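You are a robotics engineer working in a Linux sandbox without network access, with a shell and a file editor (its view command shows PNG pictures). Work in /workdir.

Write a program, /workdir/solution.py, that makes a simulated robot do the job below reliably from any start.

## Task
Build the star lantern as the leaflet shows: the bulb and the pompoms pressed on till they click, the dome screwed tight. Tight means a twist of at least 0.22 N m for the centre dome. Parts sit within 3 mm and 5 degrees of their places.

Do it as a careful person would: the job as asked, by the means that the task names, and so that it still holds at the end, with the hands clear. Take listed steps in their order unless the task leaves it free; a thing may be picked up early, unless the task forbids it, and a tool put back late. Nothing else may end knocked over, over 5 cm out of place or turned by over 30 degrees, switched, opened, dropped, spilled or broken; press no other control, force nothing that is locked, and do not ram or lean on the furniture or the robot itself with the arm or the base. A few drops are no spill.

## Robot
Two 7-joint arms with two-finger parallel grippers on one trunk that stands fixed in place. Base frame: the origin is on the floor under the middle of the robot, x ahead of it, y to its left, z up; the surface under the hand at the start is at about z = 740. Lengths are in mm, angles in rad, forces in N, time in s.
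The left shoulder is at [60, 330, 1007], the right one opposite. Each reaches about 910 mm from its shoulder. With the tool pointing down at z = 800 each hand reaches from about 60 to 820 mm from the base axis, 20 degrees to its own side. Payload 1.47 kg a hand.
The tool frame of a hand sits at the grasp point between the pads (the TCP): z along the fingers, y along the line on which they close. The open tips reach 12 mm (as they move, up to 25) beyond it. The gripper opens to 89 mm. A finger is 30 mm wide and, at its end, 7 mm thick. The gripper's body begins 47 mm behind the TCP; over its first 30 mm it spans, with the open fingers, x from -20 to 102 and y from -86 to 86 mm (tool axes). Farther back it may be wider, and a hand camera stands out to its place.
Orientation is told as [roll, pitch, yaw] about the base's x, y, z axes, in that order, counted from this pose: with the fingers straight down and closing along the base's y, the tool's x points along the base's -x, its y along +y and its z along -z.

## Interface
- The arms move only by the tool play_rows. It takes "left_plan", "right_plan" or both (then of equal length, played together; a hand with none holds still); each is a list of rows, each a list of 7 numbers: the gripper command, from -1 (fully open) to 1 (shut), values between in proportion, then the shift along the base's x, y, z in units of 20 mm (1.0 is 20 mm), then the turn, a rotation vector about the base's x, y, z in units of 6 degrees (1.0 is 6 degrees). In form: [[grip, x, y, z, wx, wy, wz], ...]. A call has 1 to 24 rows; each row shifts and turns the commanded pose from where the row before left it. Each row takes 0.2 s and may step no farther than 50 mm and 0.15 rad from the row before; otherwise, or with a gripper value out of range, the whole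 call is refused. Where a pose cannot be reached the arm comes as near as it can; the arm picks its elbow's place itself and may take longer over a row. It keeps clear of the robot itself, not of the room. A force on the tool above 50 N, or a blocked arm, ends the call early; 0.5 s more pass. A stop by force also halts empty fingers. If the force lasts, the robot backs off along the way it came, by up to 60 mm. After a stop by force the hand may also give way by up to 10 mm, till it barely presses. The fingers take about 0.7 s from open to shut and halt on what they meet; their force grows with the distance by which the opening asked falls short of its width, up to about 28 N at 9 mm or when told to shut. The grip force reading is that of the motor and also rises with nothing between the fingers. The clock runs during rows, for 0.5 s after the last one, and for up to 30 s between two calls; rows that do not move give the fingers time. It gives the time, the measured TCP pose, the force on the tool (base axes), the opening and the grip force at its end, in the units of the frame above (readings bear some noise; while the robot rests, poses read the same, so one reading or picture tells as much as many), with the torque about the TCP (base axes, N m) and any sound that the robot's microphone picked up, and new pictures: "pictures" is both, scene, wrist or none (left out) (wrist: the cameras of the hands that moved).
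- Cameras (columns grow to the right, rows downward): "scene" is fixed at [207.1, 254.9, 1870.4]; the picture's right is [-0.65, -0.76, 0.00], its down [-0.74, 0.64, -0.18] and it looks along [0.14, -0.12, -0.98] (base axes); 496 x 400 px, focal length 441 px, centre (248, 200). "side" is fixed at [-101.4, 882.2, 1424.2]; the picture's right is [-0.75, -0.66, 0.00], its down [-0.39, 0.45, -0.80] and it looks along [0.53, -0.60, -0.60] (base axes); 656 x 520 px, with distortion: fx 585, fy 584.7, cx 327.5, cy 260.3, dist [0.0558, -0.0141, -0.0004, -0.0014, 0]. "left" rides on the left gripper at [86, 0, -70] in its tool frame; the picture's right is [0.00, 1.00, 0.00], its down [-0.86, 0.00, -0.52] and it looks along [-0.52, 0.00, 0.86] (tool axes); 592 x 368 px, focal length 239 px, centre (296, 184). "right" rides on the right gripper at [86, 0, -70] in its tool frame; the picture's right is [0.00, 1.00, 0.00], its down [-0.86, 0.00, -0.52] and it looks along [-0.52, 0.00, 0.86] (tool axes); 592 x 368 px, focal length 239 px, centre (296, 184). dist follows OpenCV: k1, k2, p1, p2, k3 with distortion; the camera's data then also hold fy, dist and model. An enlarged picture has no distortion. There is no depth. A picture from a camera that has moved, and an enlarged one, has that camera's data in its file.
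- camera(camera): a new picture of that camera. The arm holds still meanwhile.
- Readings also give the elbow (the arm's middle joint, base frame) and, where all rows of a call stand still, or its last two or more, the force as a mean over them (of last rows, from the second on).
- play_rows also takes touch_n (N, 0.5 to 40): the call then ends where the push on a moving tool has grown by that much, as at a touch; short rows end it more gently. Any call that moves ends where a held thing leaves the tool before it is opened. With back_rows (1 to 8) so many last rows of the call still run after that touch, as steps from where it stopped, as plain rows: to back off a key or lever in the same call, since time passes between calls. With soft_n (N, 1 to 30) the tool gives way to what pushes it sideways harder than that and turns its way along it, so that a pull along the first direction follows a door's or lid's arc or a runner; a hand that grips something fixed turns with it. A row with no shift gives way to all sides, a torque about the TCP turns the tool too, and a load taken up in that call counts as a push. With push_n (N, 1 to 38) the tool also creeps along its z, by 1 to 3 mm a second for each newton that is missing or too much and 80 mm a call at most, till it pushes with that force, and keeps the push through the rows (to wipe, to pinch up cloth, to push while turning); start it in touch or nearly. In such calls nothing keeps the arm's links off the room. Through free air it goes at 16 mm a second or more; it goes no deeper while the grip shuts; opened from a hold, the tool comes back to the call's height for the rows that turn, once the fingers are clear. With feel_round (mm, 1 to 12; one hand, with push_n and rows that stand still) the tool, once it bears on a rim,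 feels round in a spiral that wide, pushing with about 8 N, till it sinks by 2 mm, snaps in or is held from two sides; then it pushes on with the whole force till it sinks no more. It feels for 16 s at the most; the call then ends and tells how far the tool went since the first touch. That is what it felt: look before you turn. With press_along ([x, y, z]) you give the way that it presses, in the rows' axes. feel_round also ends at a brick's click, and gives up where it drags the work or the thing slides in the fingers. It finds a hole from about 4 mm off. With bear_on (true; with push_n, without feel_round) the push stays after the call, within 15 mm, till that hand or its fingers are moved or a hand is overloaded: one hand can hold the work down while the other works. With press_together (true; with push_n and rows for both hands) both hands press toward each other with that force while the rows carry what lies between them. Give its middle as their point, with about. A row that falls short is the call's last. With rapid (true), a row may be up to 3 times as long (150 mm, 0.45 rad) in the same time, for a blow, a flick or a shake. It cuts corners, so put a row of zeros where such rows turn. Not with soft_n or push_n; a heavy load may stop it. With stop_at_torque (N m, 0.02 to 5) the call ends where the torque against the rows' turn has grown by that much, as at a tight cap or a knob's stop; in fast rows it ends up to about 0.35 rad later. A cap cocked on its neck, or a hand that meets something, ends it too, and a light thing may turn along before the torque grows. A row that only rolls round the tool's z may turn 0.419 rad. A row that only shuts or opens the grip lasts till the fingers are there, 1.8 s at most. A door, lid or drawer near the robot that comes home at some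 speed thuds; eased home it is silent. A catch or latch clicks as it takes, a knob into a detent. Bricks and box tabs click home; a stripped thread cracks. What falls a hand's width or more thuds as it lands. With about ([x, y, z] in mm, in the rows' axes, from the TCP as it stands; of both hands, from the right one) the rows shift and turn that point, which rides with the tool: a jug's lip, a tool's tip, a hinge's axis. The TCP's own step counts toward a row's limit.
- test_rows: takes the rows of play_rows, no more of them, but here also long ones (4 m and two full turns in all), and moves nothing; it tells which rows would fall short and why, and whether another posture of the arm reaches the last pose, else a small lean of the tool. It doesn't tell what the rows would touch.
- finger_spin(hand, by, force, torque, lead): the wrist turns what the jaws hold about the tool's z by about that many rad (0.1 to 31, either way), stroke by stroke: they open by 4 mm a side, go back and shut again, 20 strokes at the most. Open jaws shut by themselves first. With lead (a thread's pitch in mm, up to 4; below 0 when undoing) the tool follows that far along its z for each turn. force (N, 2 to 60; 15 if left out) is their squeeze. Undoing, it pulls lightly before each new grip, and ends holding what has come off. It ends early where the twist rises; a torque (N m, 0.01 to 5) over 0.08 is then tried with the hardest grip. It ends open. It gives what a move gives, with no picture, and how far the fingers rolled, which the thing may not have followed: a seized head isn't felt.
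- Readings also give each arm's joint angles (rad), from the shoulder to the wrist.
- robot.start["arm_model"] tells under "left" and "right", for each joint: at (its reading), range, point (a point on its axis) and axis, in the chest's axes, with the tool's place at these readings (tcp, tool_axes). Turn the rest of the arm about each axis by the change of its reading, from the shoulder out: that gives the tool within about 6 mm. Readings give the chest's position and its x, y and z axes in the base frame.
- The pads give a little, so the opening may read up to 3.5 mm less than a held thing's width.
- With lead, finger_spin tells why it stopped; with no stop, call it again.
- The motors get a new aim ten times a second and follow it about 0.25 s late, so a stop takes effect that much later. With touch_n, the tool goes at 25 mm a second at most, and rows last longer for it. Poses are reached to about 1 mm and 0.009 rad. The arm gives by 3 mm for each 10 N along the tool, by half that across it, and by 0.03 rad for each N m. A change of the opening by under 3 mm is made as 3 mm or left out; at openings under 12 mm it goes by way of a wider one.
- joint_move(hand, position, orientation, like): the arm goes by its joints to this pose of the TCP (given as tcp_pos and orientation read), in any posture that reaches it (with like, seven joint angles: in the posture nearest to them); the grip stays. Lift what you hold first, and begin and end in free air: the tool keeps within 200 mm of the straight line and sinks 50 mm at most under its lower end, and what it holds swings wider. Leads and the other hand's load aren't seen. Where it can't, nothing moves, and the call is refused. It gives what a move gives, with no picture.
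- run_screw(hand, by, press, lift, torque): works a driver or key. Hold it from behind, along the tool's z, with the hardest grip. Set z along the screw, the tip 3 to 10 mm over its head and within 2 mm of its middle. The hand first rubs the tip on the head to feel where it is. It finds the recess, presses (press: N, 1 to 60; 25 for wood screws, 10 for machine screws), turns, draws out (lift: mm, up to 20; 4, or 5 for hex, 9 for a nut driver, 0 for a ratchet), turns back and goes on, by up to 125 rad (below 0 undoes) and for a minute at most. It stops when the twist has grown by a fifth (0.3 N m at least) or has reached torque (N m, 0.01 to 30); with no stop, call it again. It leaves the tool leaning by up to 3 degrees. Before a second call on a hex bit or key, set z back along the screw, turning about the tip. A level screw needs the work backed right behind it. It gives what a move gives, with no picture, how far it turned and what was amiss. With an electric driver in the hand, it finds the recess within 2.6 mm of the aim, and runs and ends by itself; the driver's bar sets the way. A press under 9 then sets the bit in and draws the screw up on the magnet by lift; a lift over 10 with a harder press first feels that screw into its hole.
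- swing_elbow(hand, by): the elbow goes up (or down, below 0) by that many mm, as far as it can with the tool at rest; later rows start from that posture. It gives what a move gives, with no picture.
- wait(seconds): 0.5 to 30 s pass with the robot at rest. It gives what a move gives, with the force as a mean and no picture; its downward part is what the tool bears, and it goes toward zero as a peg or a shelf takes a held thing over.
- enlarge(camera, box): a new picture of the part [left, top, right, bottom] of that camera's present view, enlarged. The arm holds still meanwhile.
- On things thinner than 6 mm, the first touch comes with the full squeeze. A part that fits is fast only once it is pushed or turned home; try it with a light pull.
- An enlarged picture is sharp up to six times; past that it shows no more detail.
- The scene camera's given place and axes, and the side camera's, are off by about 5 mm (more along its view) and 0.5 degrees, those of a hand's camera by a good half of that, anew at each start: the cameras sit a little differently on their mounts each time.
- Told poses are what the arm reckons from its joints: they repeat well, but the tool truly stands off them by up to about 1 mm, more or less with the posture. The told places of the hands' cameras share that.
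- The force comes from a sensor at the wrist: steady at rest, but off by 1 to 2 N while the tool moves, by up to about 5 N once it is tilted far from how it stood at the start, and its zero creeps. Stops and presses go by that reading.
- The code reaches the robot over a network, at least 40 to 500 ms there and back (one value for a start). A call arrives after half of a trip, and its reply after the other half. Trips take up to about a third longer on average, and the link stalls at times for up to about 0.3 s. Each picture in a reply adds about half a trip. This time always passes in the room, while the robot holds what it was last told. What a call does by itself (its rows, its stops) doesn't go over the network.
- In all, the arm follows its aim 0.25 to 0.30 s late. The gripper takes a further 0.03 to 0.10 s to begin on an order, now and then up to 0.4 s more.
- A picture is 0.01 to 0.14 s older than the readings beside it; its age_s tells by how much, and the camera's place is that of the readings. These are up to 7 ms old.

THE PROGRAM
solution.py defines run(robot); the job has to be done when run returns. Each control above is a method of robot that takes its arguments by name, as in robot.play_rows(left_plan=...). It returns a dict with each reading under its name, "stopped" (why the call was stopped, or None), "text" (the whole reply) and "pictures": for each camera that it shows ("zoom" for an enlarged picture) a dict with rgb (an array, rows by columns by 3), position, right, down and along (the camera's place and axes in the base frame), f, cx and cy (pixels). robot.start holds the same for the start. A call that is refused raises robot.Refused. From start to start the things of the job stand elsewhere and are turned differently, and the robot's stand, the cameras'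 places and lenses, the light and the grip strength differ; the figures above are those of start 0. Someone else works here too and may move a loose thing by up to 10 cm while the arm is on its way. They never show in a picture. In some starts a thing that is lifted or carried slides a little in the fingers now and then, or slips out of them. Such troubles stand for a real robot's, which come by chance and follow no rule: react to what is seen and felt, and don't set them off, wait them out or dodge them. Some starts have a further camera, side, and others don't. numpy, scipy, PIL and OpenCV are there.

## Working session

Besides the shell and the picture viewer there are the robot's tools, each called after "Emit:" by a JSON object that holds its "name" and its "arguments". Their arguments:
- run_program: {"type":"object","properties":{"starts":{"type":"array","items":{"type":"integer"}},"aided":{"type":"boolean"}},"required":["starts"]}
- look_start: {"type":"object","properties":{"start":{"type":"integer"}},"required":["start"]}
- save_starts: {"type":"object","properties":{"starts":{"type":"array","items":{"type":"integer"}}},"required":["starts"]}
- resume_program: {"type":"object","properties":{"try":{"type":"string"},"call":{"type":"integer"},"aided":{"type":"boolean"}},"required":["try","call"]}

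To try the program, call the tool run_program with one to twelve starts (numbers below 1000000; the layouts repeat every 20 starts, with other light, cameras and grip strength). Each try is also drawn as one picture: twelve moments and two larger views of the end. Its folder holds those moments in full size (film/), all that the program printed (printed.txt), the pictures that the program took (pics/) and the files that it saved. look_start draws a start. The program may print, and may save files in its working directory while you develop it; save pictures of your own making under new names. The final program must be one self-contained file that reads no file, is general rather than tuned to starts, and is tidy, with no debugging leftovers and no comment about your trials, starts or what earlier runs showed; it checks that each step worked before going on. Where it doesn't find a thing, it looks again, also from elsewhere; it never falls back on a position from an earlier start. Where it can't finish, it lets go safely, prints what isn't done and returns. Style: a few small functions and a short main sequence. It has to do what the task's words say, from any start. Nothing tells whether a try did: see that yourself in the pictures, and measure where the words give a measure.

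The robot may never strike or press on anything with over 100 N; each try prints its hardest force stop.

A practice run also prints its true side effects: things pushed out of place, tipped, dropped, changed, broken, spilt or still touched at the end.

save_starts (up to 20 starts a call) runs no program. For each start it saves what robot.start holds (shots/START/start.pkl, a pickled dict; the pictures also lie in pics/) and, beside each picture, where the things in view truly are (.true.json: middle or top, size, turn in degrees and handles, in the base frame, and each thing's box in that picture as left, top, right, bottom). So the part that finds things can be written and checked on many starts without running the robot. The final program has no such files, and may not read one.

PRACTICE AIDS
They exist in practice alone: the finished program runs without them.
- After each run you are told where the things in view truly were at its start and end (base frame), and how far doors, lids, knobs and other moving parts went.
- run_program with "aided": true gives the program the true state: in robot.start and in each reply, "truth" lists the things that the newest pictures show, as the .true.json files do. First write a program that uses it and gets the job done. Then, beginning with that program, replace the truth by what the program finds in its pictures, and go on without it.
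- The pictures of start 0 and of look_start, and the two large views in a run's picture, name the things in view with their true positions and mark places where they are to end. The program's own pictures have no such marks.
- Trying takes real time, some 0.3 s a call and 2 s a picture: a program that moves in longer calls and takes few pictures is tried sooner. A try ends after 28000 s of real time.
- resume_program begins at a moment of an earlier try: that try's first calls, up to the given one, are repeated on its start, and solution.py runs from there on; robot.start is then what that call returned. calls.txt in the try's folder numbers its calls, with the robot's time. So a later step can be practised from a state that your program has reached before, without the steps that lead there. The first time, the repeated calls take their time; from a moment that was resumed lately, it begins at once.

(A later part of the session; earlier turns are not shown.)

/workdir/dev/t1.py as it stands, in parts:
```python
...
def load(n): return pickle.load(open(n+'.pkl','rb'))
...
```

```bash
cd /workdir; ls runs/035_start118/pics | grep zoom.png | tr -d 'zom.png_' | tr '\n' ' ' | cut -c1-260; python3 - <<'E'
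import json,glob,os
fs=sorted(glob.glob('/workdir/runs/035_start118/pics/*_zoom.json'))
print()
for f in fs[8:42]:
    d=json.load(open(f)); print(os.path.basename(f)[:3],[round(v) for v in d['position']],round(d['f']),end=' | ')
E
```

```text
010 012 020 022 028 032 039 040 051 056 065 066 072 076 084 085 091 095 109 115 120 125 133 134 140 143 155 159 163 166 178 182 185 189 196 197 203 207 215 216 222 223 228 232 238 239 245 248 254 255 295 299 306 307 313 316 323 324 330 334 341 342 348 355 361 

051 [421, 220, 940] 317 | 056 [466, 469, 863] 321 | 065 [573, 198, 880] 318 | 066 [573, 198, 880] 292 | 072 [572, 198, 939] 396 | 076 [349, 459, 863] 322 | 084 [545, 66, 879] 319 | 085 [545, 66, 879] 291 | 091 [547, 66, 940] 400 | 095 [476, 383, 863] 321 | 109 [252, 202, 1170] 407 | 115 [253, -132, 1172] 413 | 120 [254, 530, 1169] 406 | 125 [358, 373, 862] 320 | 133 [455, 265, 879] 320 | 134 [455, 265, 879] 292 | 140 [456, 265, 940] 400 | 143 [464, 276, 863] 321 | 155 [475, -17, 1169] 336 | 159 [475, 86, 1170] 340 | 163 [474, 313, 1169] 336 | 166 [457, 277, 864] 322 | 178 [471, 416, 1170] 336 | 182 [470, -345, 1170] 339 | 185 [471, 746, 1170] 336 | 189 [370, 286, 862] 319 | 196 [413, 49, 880] 319 | 197 [413, 49, 881] 294 | 203 [417, 52, 940] 395 | 207 [348, 405, 863] 321 | 215 [460, 38, 880] 320 | 216 [460, 38, 880] 292 | 222 [447, 52, 892] 320 | 223 [447, 52, 892] 291 | 
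```

View /workdir/runs/035_start118/film.png

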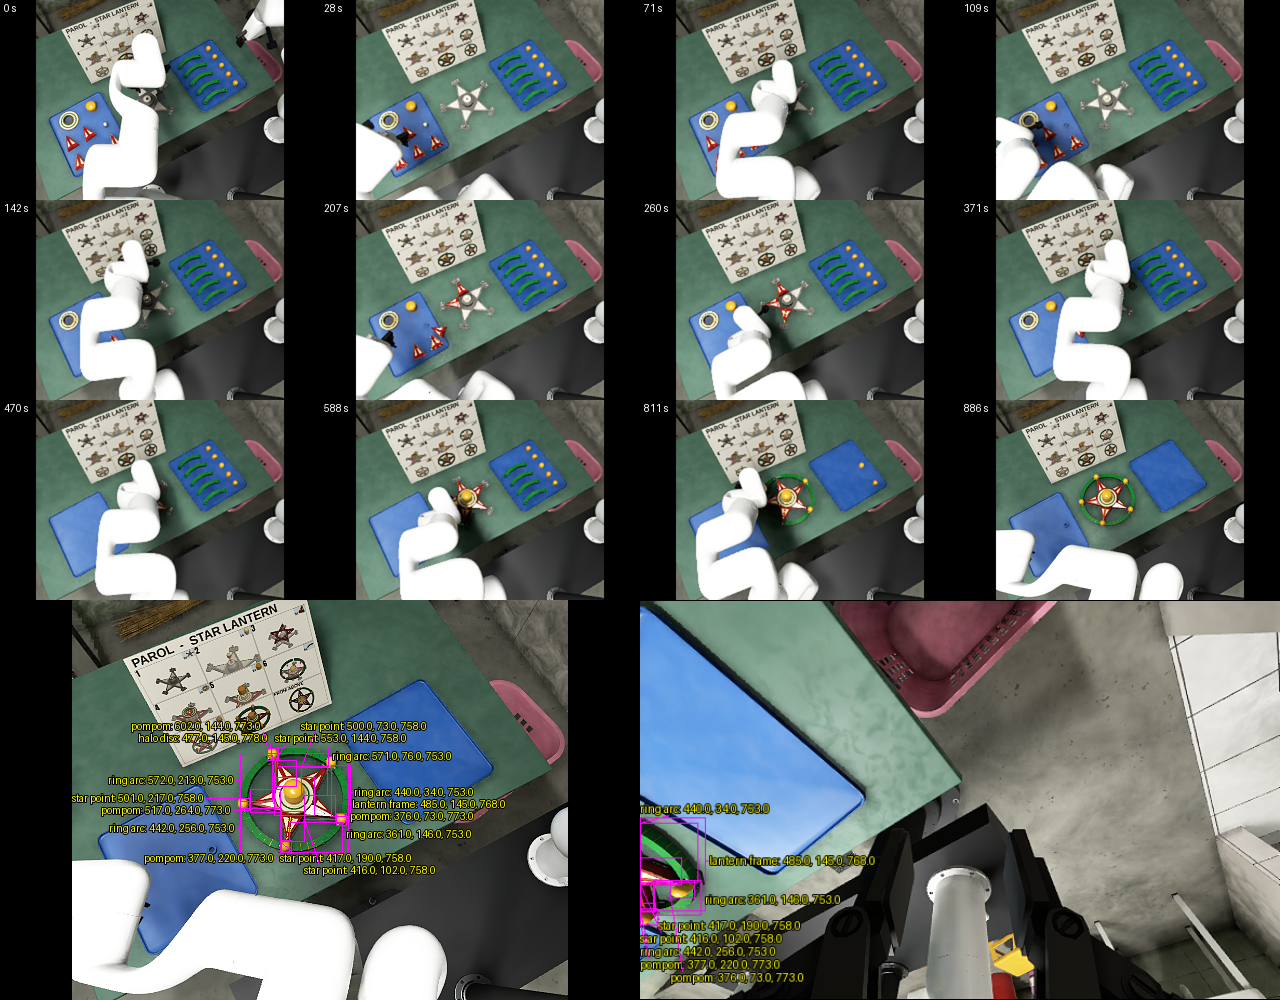

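```bash
cd /workdir && md5sum solution.py && wc -l solution.py && ls runs | tail -15 && cat runs/035_start118/printed.txt | head -60 && ls runs/035_start118 runs/035_start118/film
```

```text
5d5d3067eb7224edde3054b38442ef3a  solution.py
967 solution.py
034_start47
034_start51
034_start52
035_start118
035_start400
035_start401
035_start402
035_start403
035_start404
035_start405
035_start406
035_start407
035_start408
035_start409
035_start410
the star point is not properly in the fingers
the star point is not properly in the fingers
the star point is not properly in the fingers
The lantern is built.
runs/035_start118:
calls.txt
film
film.png
pics
printed.txt
solution.py

runs/035_start118/film:
00_0s.png
01_28s.png
02_71s.png
03_109s.png
04_142s.png
05_207s.png
06_260s.png
07_371s.png
08_470s.png
09_588s.png
10_811s.png
11_886s.png
```

```bash
cd /workdir && sed -n 1,480p solution.py
```

```text
"""Build the star lantern, guided by the hand cameras and by touch.

Poses are 4 x 4 matrices in the base frame, lengths are in mm, angles in rad. Every thing is
known by a model of its edges, which is fitted to the pictures.
"""
from contextlib import suppress
from dataclasses import dataclass
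from itertools import product

import cv2
import numpy as np
from numpy import pi, radians
from numpy.linalg import inv, norm
from scipy.spatial import ConvexHull
from scipy.spatial.transform import Rotation

TABLE, TRAY, RIM = 740, 744, 751    # heights of the table top, and of the trays' floors and rims
TRAVEL = 870                        # height of the TCP at which an empty hand clears the lantern
RED, GOLD, GREEN, BLUE = (-40, 18), (20, 65), (95, 180), (195, 245)     # ranges of hue, in degrees


# ---------------------------------------------------------------- geometry

def pose(x=0, y=0, z=0, rx=0, ry=0, rz=0):
    """The pose with this shift and this rotation vector."""
    T = np.eye(4)
    T[:3, :3], T[:3, 3] = Rotation.from_rotvec([rx, ry, rz]).as_matrix(), (x, y, z)
    return T


def at(T, points):
    return np.asarray(points, float) @ T[:3, :3].T + T[:3, 3]


def unit(v):
    return v / norm(v, axis=-1, keepdims=True).clip(1e-9)


def turn_of(T):
    return Rotation.from_matrix(T[:3, :3]).as_rotvec()


def raised(T, z):
    """The same pose at height z."""
    return pose(z=z - T[2, 3]) @ T


class Shape:
    """Samples along a thing's edges, and the convex solids of which it is made.

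    A sample is a point, a step along the edge and the normals of the two faces that meet there.
    These normals are zero at a sharp edge, which shows from all sides.
    """

    def __init__(self, edges=(), solids=()):
        self.edges, self.solids = np.reshape(edges, (-1, 4, 3)), list(solids)
        self.points = self.edges[:, 0]

    def __add__(self, other):
        return Shape(np.vstack([self.edges, other.edges]), self.solids + other.solids)

    def moved(self, T):
        edges, back = self.edges @ T[:3, :3].T, inv(T)
        edges[:, 0] += T[:3, 3]
        return Shape(edges, [(planes @ back, at(T, corners)) for planes, corners in self.solids])

    def hides(self, points, eye):
        rays, hidden = unit(eye - points), np.zeros(len(points), bool)
        for planes, corners in self.solids:
            towards = unit(eye - corners.mean(0))
            near = (rays @ towards > (unit(eye - corners) @ towards).min()) & ~hidden
            if near.any():
                slope = rays[near] @ planes[:, :3].T + 1e-12
                cut = -(points[near] @ planes[:, :3].T + planes[:, 3] + 0.3) / slope
                hidden[near] = np.where(slope < 0, cut, 0).max(1) < np.where(slope > 0, cut, 1e9).min(1)
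        return hidden

    def outline(self, eye, every=1):
        """The samples that show as edges from eye."""
        facing = np.einsum('nij,nj->ni', self.edges[:, 2:], eye - self.points)
        edges = self.edges[facing.prod(1) <= 0][::every]
        return edges[~self.hides(edges[:, 0], eye)]

    def gap(self, points):
        """About how far the nearest of the points is from the solids."""
        return min((points @ p[:, :3].T + p[:, 3]).max(1).min(initial=99) for p, _ in self.solids)


def solid(*corners):
    corners = np.vstack(corners)
    return Shape(solids=[(np.unique(ConvexHull(corners).equations.round(4), axis=0), corners)])


def wire(starts, ends, normals=0):
    """Straight edges, sampled every 2 mm or so."""
    starts, ends = np.reshape(starts, (-1, 3)), np.reshape(ends, (-1, 3))
    counts = np.ceil(norm(ends - starts, axis=1) / 2).astype(int).clip(1)
    edges = np.zeros((len(starts), 4, 3))
    edges[:, 0], edges[:, 1], edges[:, 2:] = starts, (ends - starts) / counts[:, None], normals
    edges = np.repeat(edges, counts, axis=0)
    edges[:, 0] += edges[:, 1] * np.concatenate([np.arange(n) + 0.5 for n in counts])[:, None]
    return Shape(edges)


def loop(ring):
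    return wire(ring, np.roll(ring, -1, 0))


def trim(starts, ends, radius):
    """Thin round beads, each of which shows as two edges."""
    along = unit(ends - starts)
    across = unit(np.cross(along, (0, 0, 1)))
    sides = circle(1, np.arange(12) * pi / 6) @ np.stack([across, np.cross(along, across)], 1)
    faces = np.stack([sides + np.roll(sides, shift, 1) for shift in (1, -1)], 2).reshape(-1, 2, 3)
    return wire(starts[:, None] + radius * sides, ends[:, None] + radius * sides, faces)


def ring(outline, z):
    return np.c_[outline, np.full(len(outline), z)]


def circle(radius, angles=np.arange(24) * pi / 12):
    return radius * np.c_[np.cos(angles), np.sin(angles)]


def loft(*rings, smooth=0.8):
    """The convex body through rings that lie one above the other. Its foot shows as no edge."""
    here = np.array(rings, float)
    after = np.roll(here, -1, 1)
    faces = unit(np.cross(after[1:] - here[:-1], here[1:] - after[:-1]))
    above = np.vstack([faces[1:], np.broadcast_to([0, 0, 1.0], faces[:1].shape)])
    normals = np.stack([np.r_[faces, faces], np.r_[above, np.roll(faces, 1, 1)]], 2).reshape(-1, 2, 3)
    normals[normals.prod(1).sum(1) < smooth] = 0
    return wire(np.r_[here[1:], here[:-1]], np.r_[after[1:], here[1:]], normals) + solid(*rings)


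def lathe(*profile, x=0, y=0):
    return loft(*[ring(circle(r) + (x, y), z) for r, z in profile])


def capped(radius, bottom, shoulder, top):
    """A cylinder with a rounded top."""
    cap = circle(1, np.linspace(0, 1.56, 6)) * (radius, top - shoulder) + (0, shoulder)
    return lathe((radius, bottom), *cap) + rim(radius, bottom)


def rim(radius, z, x=0, y=0):
    return loop(ring(circle(radius) + (x, y), z))


def wedge(base, apex, half_width):
    return np.array([[base, half_width], [base, -half_width], [apex, 0]])


# ---------------------------------------------------------------- the kit and the hand

DOWN = np.diag([-1.0, 1, -1, 1])    # the tool with its fingers down, closing along y
FIFTHS = [pose(rz=k * 2 * pi / 5) for k in range(5)]
ANY_TURN = [pose(rz=k * pi / 12) for k in range(24)]


def frame_shape():
    """The frame, with its hub at the origin and one arm along x."""
    centres = (132.1, 16.9), (117.2, 16.9), (117.2, -16.9), (132.1, -16.9)
    pad = np.vstack([circle(5, radians([0, 30, 60, 90]) + k * pi / 2) + c for k, c in enumerate(centres)])
    boss = wedge(43.7, 103.5, 24.2)
    arm = (loft(ring(pad, 0), ring(pad, 5), smooth=0.7)
           + wire([(41.5, 30.1, 5), (41.5, -30.1, 5)], [(112.5, 5, 5), (112.5, -5, 5)])
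           + loft(ring(boss, 5), ring(boss, 10.4), ring(wedge(45.2, 99.5, 22), 13.6), smooth=0.95)
           + lathe((4.1, 5), (4.1, 21.2), x=125.1) + lathe((2.85, 21.2), (2.85, 29.4), x=125.1)
           + lathe((2.8, 5), (2.8, 18.4), x=124.3, y=14.2) + lathe((2.8, 5), (2.8, 18.4), x=124.3, y=-14.2))
    hub = lathe((27.1, 5), (27.1, 32)) + lathe((18.2, 32), (18.2, 55.4)) + rim(5.1, 56)
    return sum((arm.moved(T) for T in FIFTHS), hub)


def point_shape():
    """A star point, with the middle of its base at the origin and its apex along x."""
    foot, top, peak = ring(wedge(0, 69.3, 28), 0), ring(wedge(0, 69.3, 28), 16.9), np.array([[3.7, 0, 26.7]] * 3)
    shape = solid(foot, top, peak) + loop(foot) + wire(foot, top)
    shape += trim(np.r_[top, top], np.r_[np.roll(top, 1, 0), peak], 0.6)
    for facet in np.array([top[0], top[2], peak[0]]), np.array([top[1], top[2], peak[0]]):
        inlay = (facet + facet.mean(0)) / 2 + (0, 0, 0.3)
        shape += trim(inlay, np.roll(inlay, 1, 0), 0.4)
    return shape


def arc_shape():
    """A ring arc, with the middle between its holes at the origin and its bulge along x."""
    angles = np.linspace(-0.473, 0.473, 8)
    sides = np.array([ring(circle(r, angles) - (109.1, 0), z) for r in (116.5, 133.8) for z in (0, 16)])
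    pieces = [solid(*sides[:, k:k + 2]) for k in range(7)]
    eyes = [lathe((8.4, 0), (8.4, 16), y=y) + rim(3, 16, y=y) for y in (61.5, -61.5)]
    return sum(pieces + eyes, wire(sides[:, :-1], sides[:, 1:]) + trim(sides[1, 1:-1], sides[3, 1:-1], 0.6))


def tip(width):
    """How far the fingertips reach beyond the TCP at this opening."""
    return np.sqrt(55 ** 2 - (width / 2 - 8.9) ** 2) - 30


def box(x, y, z):
    return np.array(list(product(x, y, z)), float)


def fingers(width):
    """Both fingers in the tool frame, with the edges that stand out in the hand's own camera."""
    edges = wire([(14.6, 2.6, -1.3), (16.3, 6.8, -5), (-11, -0.05, -2.1), (-14, -0.05, -6)],
                 [(14.6, 6.2, -1.3), (16.3, 6.8, -12), (11, -0.05, -2.1), (-14, -0.05, -34)])
    finger = (edges + solid(box((-16, 16), (0, 7), (-40, 0))) + solid(box((-12, 12), (7, 14), (-40, -9)))
              + solid(box((-16, 16), (0, 24), (-36,)), box((-18, 18), (-8, 50), (-66,))))
    finger = finger.moved(pose(y=width / 2, z=tip(width)))
    return finger + finger.moved(np.diag([1.0, -1, 1, 1]))


FRAME = frame_shape()
HOLDER = lathe((11, 0), (11, 8.5)) + rim(11, 0)     # in which the bulb stands on its tray
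PALM = solid(box((-20, 102), (-45, 45), (-47, -77)), box((-45, 110), (-45, 45), (-150,)))


@dataclass(eq=False)
class Kind:
    name: str
    shape: Shape
    hues: tuple             # range of a strong colour on it, in degrees; None for a pale thing
    seats: list             # its places on the frame
    grip: tuple             # x and z of the TCP on the part; the fingers close along its x
    width: float            # opening that the fingers read when they hold it
    opening: float          # opening with which they come down over it
    round: bool = True
    sink: float = 0         # how far above its seat it stands when it is first felt

    def __post_init__(self):
        self.middle = (self.shape.points.min(0) + self.shape.points.max(0)) / 2
        self.radius = norm((self.shape.points - self.middle)[:, :2], axis=1).max()
        self.turns = ANY_TURN if self.round else ANY_TURN[:1]
        self.holds = [inv(pose(self.grip[0], 0, self.grip[1], rz=side) @ DOWN) for side in (pi / 2, -pi / 2)]


@dataclass(eq=False)
class Part:
    kind: Kind
    pose: np.ndarray
    agreement: float = 0    # share of its edges that showed where it was found

    @property
    def middle(self):
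        return at(self.pose, self.kind.middle)

    @property
    def shape(self):
        return self.kind.shape.moved(self.pose)

    @property
    def sure(self):
        return self.agreement > (0.58 if self.kind.round else 0.48)


BULB = Kind('bulb', capped(7.85, 8.6, 23.7, 31.8) + rim(7.85, 18.7) + lathe((3.8, 0), (3.8, 8.6)) + rim(3.8, 0),
            None, [pose(z=47)], (0, 37), 16, 45, sink=1.5)
POINT = Kind('star point', point_shape(), RED, [T @ pose(x=41.2, z=5) for T in FIFTHS],
             (34.5, 27.5), 68.8, 84, round=False, sink=10.5)
HALO = Kind('halo disc', lathe((48.2, 0), (48.2, 4.6)) + lathe((24.4, 4.6), (24.4, 14.2)) + rim(48.2, 0)
            + rim(45.65, 4.6) + rim(36.9, 4.6) + rim(33.1, 4.6) + rim(24.4, 4.6) + rim(18.5, 14.2),
            GOLD, [pose(z=31.7)], (0, 29.3), 48.8, 72)
DOME = Kind('dome', capped(23.7, 0, 35.7, 46.8) + rim(23.7, 35.7), GOLD, [pose(z=45.8)], (0, 37), 47.7, 70, sink=6)
ARC = Kind('ring arc', arc_shape(), GREEN, [T @ pose(rz=pi / 5) @ pose(x=108.5, z=5) for T in FIFTHS],
           (15.8, 28.1), 17.9, 40, round=False)
POMPOM = Kind('pompom', capped(12.6, 0, 11.8, 24.2), GOLD, [T @ pose(x=125.1, z=21.2) for T in FIFTHS],
              (0, 27.7), 24.8, 45, sink=1.2)
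STEPS = BULB, POINT, HALO, DOME, ARC, POMPOM


# ---------------------------------------------------------------- seeing

class View:
    """A picture, taken from the pose camera. screen is whatever is known to block the view."""

    def __init__(self, picture, camera, screen):
        self.camera, self.screen, self.f = camera, screen, picture['f']
        self.centre = np.array([picture['cx'], picture['cy']]) - 0.5
        self.rgb = np.ascontiguousarray(picture['rgb'])
        self.size = np.array(self.rgb.shape[1::-1])
        self.colours = cv2.split(cv2.cvtColor(cv2.blur(self.rgb, (3, 3)) / np.float32(255), cv2.COLOR_RGB2HSV))
        self.image = cv2.GaussianBlur(np.sqrt(self.rgb + np.float32(8)), (0, 0), 0.8)
        dy, dx = np.gradient(self.image, axis=(0, 1))
        slopes = np.dstack([norm(c * dx + s * dy, axis=2) for c, s in circle(1, np.arange(8) * pi / 8)])
        slopes = (slopes - 1.5 * np.roll(slopes, 4, 2)).clip(0)
        self.edginess = np.float32(slopes / (slopes + 0.3))     # by direction of the edge

    def pixels(self, points):
        """Where points, given in the camera's frame, show."""
        return points[..., :2] / points[..., 2:].clip(1) * self.f + self.centre

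    def inside(self, pixels):
        return ((pixels > 3) & (pixels < self.size - 4)).all(-1)

    def ground(self, pixels, z):
        """The points at height z that show at these pixels."""
        rays = np.c_[(pixels - self.centre) / self.f, np.ones(len(pixels))] @ self.camera[:3, :3].T
        return self.camera[:3, 3] + rays * (z - self.camera[2, 3]) / rays[:, 2:]

    def outline(self, shape, T, every=1):
        """The visible samples of shape at pose T: points in the camera's frame, normals, lengths."""
        edges = shape.outline(at(inv(T), self.camera[:3, 3]), every)
        edges = edges[~self.screen.hides(at(T, edges[:, 0]), self.camera[:3, 3])]
        seen = inv(self.camera) @ T
        points = at(seen, edges[:, 0])
        steps = self.pixels(at(seen, edges[:, 0] + edges[:, 1])) - self.pixels(points)
        return points, unit(steps)[:, ::-1] * (1, -1), norm(steps, axis=1) * points[:, 2] / self.f

    def search(self, shape, T, span, step):
        """The pose within span (shifts and turns in T's axes) that lays most edges on the picture's."""
        radius = norm(shape.points, axis=1).mean()
        grids = [np.linspace(-s, s, 2 * int(np.ceil(s * lever / step)) + 1)
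                 for s, lever in zip(span, [1, 1, 1, radius, radius, radius])]
        shifts = np.array(list(product(*grids[:3]))) @ T[:3, :3].T
        slack = 2 * int(step / 2 * self.f / at(inv(self.camera) @ T, shape.points.mean(0))[2]) + 1
        edginess = cv2.blur(cv2.dilate(self.edginess, np.ones((slack, slack))), (slack, slack))
        edginess[[0, -1]] = edginess[:, [0, -1]] = 0.1
        best = 0, T
        for turn in product(*grids[3:]):
            turned = T @ pose(0, 0, 0, *turn)
            points, normals, lengths = self.outline(shape, turned, max(1, int(step)))
            pixels = self.pixels(np.float32(shifts @ self.camera[:3, :3])[:, None] + np.float32(points))
            u, v = (pixels + 0.5).astype(int).clip(0, self.size - 1).transpose(2, 0, 1)
            ways = np.rint(np.arctan2(normals[:, 1], normals[:, 0]) * 8 / pi).astype(int) % 8
            scores = edginess[v, u, ways] @ lengths / (lengths.sum() + 10)
            if scores.max() > best[0]:
                best = scores.max(), pose(*shifts[scores.argmax()]) @ turned
        return best[1]

    def nearest_edges(self, pixels, normals, reach):
        """The offset along each normal to an edge within reach (in pixels), and how clear that is."""
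        offsets = np.arange(-np.ceil(2 * reach), np.ceil(2 * reach) + 1) / 2
        lines = pixels[:, None] + offsets[:, None] * normals[:, None]
        colours = sum(cv2.remap(self.image, np.float32(lines + side * normals[:, None, ::-1] * (1, -1)), None,
                                cv2.INTER_LINEAR, borderMode=cv2.BORDER_REPLICATE) for side in (-1.5, 0, 1.5))
        slopes = norm(np.gradient(colours / 3, 0.5, axis=1), axis=2)
        before, here, after, offsets = slopes[:, :-2], slopes[:, 1:-1], slopes[:, 2:], offsets[1:-1]
        peaks = (here >= before) & (here > after) & (here > 0.12)
        best = np.arange(len(here)), (peaks * here / (here + 0.4) * np.exp(-(offsets / reach) ** 2)).argmax(1)
        exact = offsets + (after - before) / (2 * here - before - after).clip(1e-6) / 4
        return (exact * peaks)[best], (peaks * here ** 2 / (here ** 2 + 0.08))[best]

    def refine(self, shape, T, spread, reach=2.0):
        """Pull the edges onto the picture's. Gives the pose and the share of edges that agree."""
        move, firmness = np.zeros(6), np.diag(1 / np.maximum(spread, 1e-5) ** 2)
        for reach in np.geomspace(reach, 0.6, 4):
            now = T @ pose(*move)
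            points, normals, lengths = self.outline(shape, now)
            shown = self.inside(self.pixels(points))
            points, normals, lengths = points[shown], normals[shown], lengths[shown]
            if lengths.sum() < 20:
                return T, 0
            pixel = np.median(points[:, 2]) / self.f
            reach = max(reach, 2.5 * pixel)
            offsets, clear = self.nearest_edges(self.pixels(points), normals, reach / pixel)
            back = inv(now) @ self.camera
            pull = np.c_[normals, -(normals * points[:, :2]).sum(1) / points[:, 2]] @ back[:3, :3].T
            pull = np.c_[pull, np.cross(at(back, points), pull)]
            wanted, change = offsets * points[:, 2] / self.f, np.zeros(6)
            for _ in range(5):
                weights = lengths * clear / (1 + ((wanted - pull @ change) / reach * 2.5) ** 2)
                change = np.linalg.solve(pull.T * weights @ pull + firmness,
                                         pull.T * weights @ wanted - firmness @ move)
            move += change
        agree = clear * np.exp(-((wanted - pull @ change) / max(0.6, pixel)) ** 2)
        return T @ pose(*move), agree @ lengths / lengths.sum()

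    def fit(self, shape, T, span, step=1.5):
        """Search, then refine the same shifts and turns."""
        return self.refine(shape, self.search(shape, T, span, step), span, max(step, 1))

    def cover(self, shape):
        """The pixels that the shape's solids cover."""
        mask = np.zeros(self.rgb.shape[:2], np.uint8)
        for _, corners in shape.solids:
            pixels = self.pixels(at(inv(self.camera), corners))
            cv2.fillConvexPoly(mask, cv2.convexHull(np.int32(pixels.round())), 1)
        return cv2.dilate(mask, np.ones((5, 5))) > 0

    def coloured(self, hues, saturation):
        hue, strength, value = self.colours
        return ((hue - hues[0]) % 360 < hues[1] - hues[0]) & (strength > saturation) & (value > 0.12)

    def patches(self, kind):
        """Sets of pixels with the colour of this kind of part, the largest first."""
        _, strength, value = self.colours
        table = np.median(strength[self.coloured(GREEN, 0.1)]) if kind is ARC else 0.15
        pale = (strength < 0.2) & (value > 0.3) | self.coloured(GOLD, 0.2)
        mask = self.coloured(kind.hues, table + 0.17) if kind.hues else pale
        _, labels = cv2.connectedComponents(cv2.morphologyEx(np.uint8(mask), cv2.MORPH_CLOSE, np.ones((3, 3))))
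        sizes = np.bincount(labels.ravel())[1:]
        return (labels == 1 + label for label in np.argsort(-sizes)[:(sizes > 25).sum()])

    def trays(self):
        """The pixels of the trays, filled in since glare takes the colour from their middles."""
        mask = np.zeros(self.rgb.shape[:2], np.uint8)
        edges, _ = cv2.findContours(np.uint8(self.coloured(BLUE, 0.15)), cv2.RETR_EXTERNAL, cv2.CHAIN_APPROX_SIMPLE)
        for edge in edges:
            cv2.fillConvexPoly(mask, cv2.convexHull(edge), 1)
        return mask

    def rims(self):
        """Points on the trays' rims and just outside them: a finger that came down there would catch the tray."""
        trays = self.trays()
        _, labels = cv2.connectedComponents(np.uint8(self.coloured(GREEN, 0.12) > trays))
        table = np.uint8((labels > 0) & (np.bincount(labels.ravel())[labels] > 3000))
        band = cv2.dilate(trays, np.ones((25, 25))) & cv2.dilate(table, np.ones((7, 7)))
        return self.ground(2 * np.argwhere(band[::2, ::2])[:, ::-1], RIM)

    def floor(self, shape):
        """The height of what the shape stands on, by the colour around it: a tray, the table or neither."""
        inner = np.uint8(self.cover(shape))
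        around = cv2.dilate(inner, np.ones((15, 15))) > (inner | self.cover(self.screen))
        blue, green = self.trays()[around].sum(), self.coloured(GREEN, 0.12)[around].sum()
        return None if blue + green < 0.5 * around.sum() else TRAY if blue > 0.5 * green else TABLE

    def locate(self, part, span, turn):
        """Fit a part anew that may be shifted and turned on what it rests on."""
        kind, centred = part.kind, pose(*part.middle)
        free = np.array([1, 1, 0, 0, 0, not kind.round])
        shape = (kind.shape + HOLDER if kind is BULB else kind.shape).moved(inv(centred) @ part.pose)
        rough = self.search(shape, centred, free * (span, span, 0, 0, 0, turn), 3)
        T, agreement = self.fit(shape, rough, free * (5, 5, 0, 0, 0, 0.1))
        return Part(kind, T @ inv(centred) @ part.pose, agreement)

    def identify(self, kind, patch):
        """The best fit of this kind of part to a patch of pixels, if that is wholly in view and of the right size."""
        pixels = np.argwhere(patch)[:, ::-1]
        centre, radius = cv2.minEnclosingCircle(np.float32(self.ground(pixels, TRAY + kind.middle[2])[:, :2]))
        sized = 0.35 * kind.radius < radius < 1.5 * np.hypot(kind.radius, kind.middle[2])
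        if not (sized and self.inside(pixels).all()):
            return None
        part = self.locate(Part(kind, pose(*centre - kind.middle[:2], TRAY)), 8 + abs(radius - kind.radius), pi)
        floor = self.floor(part.shape)
        if floor == TABLE:
            part = self.locate(Part(kind, pose(z=TABLE - TRAY) @ part.pose), 0, 0)
        return Part(kind, part.pose, part.agreement * (1 if floor else 0.7))


def find_parts(view):
    """The loose parts in a view. Where two fits overlap, the larger and surer one counts."""
    taken, parts = view.cover(view.screen), []
    patches = [(kind, patch) for kind in STEPS for patch in view.patches(kind)]
    while patches:
        fits = {view.identify(kind, patch & ~taken): patch for kind, patch in patches if (patch & ~taken).sum() > 25}
        patches = []
        for part in sorted(filter(None, fits), key=lambda part: (0.45 - part.agreement) * part.kind.radius):
            cover = view.cover(part.shape)
            if part.sure and (cover & taken).sum() < 0.4 * cover.sum():
                parts.append(part)
                taken |= cover
                patches.append((part.kind, fits[part]))     # the patch may hold a second part that touches this one
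    return parts


# ---------------------------------------------------------------- moving

CENTRE, FOCAL = np.array([296, 184]), 239       # of a hand camera, in pixels
POSTURE = [0, -0.4, 0, 2.2, 0, 1, 0]            # an arm's usual joint angles
LEAFLET = 150                                   # the leaflet stands at least this far behind the frame's hub
SIDES = (0, 210), (1.6, 260), (4.7, 260), (3.1, 300)    # headings and radii of the views over the table


class Setback(Exception):
    """A step that didn't work."""


class Arm:
    def __init__(self, robot, side):
        self.robot, self.side, self.sign = robot, side, 1 if side == 'left' else -1
        self.shoulder = np.array([60, self.sign * 330, 1007])
        self.mount, self.opening, self.held, self.heard = None, 89, None, ''
        self.read(robot.start)

    def read(self, reply):
        self.tool = pose(*reply[self.side + '_tcp_pos'])
        self.tool[:3, :3] = Rotation.from_euler('xyz', reply[self.side + '_orientation']).as_matrix() @ DOWN[:3, :3]
        self.width, self.force = reply[self.side + '_width'], reply[self.side + '_force']
```

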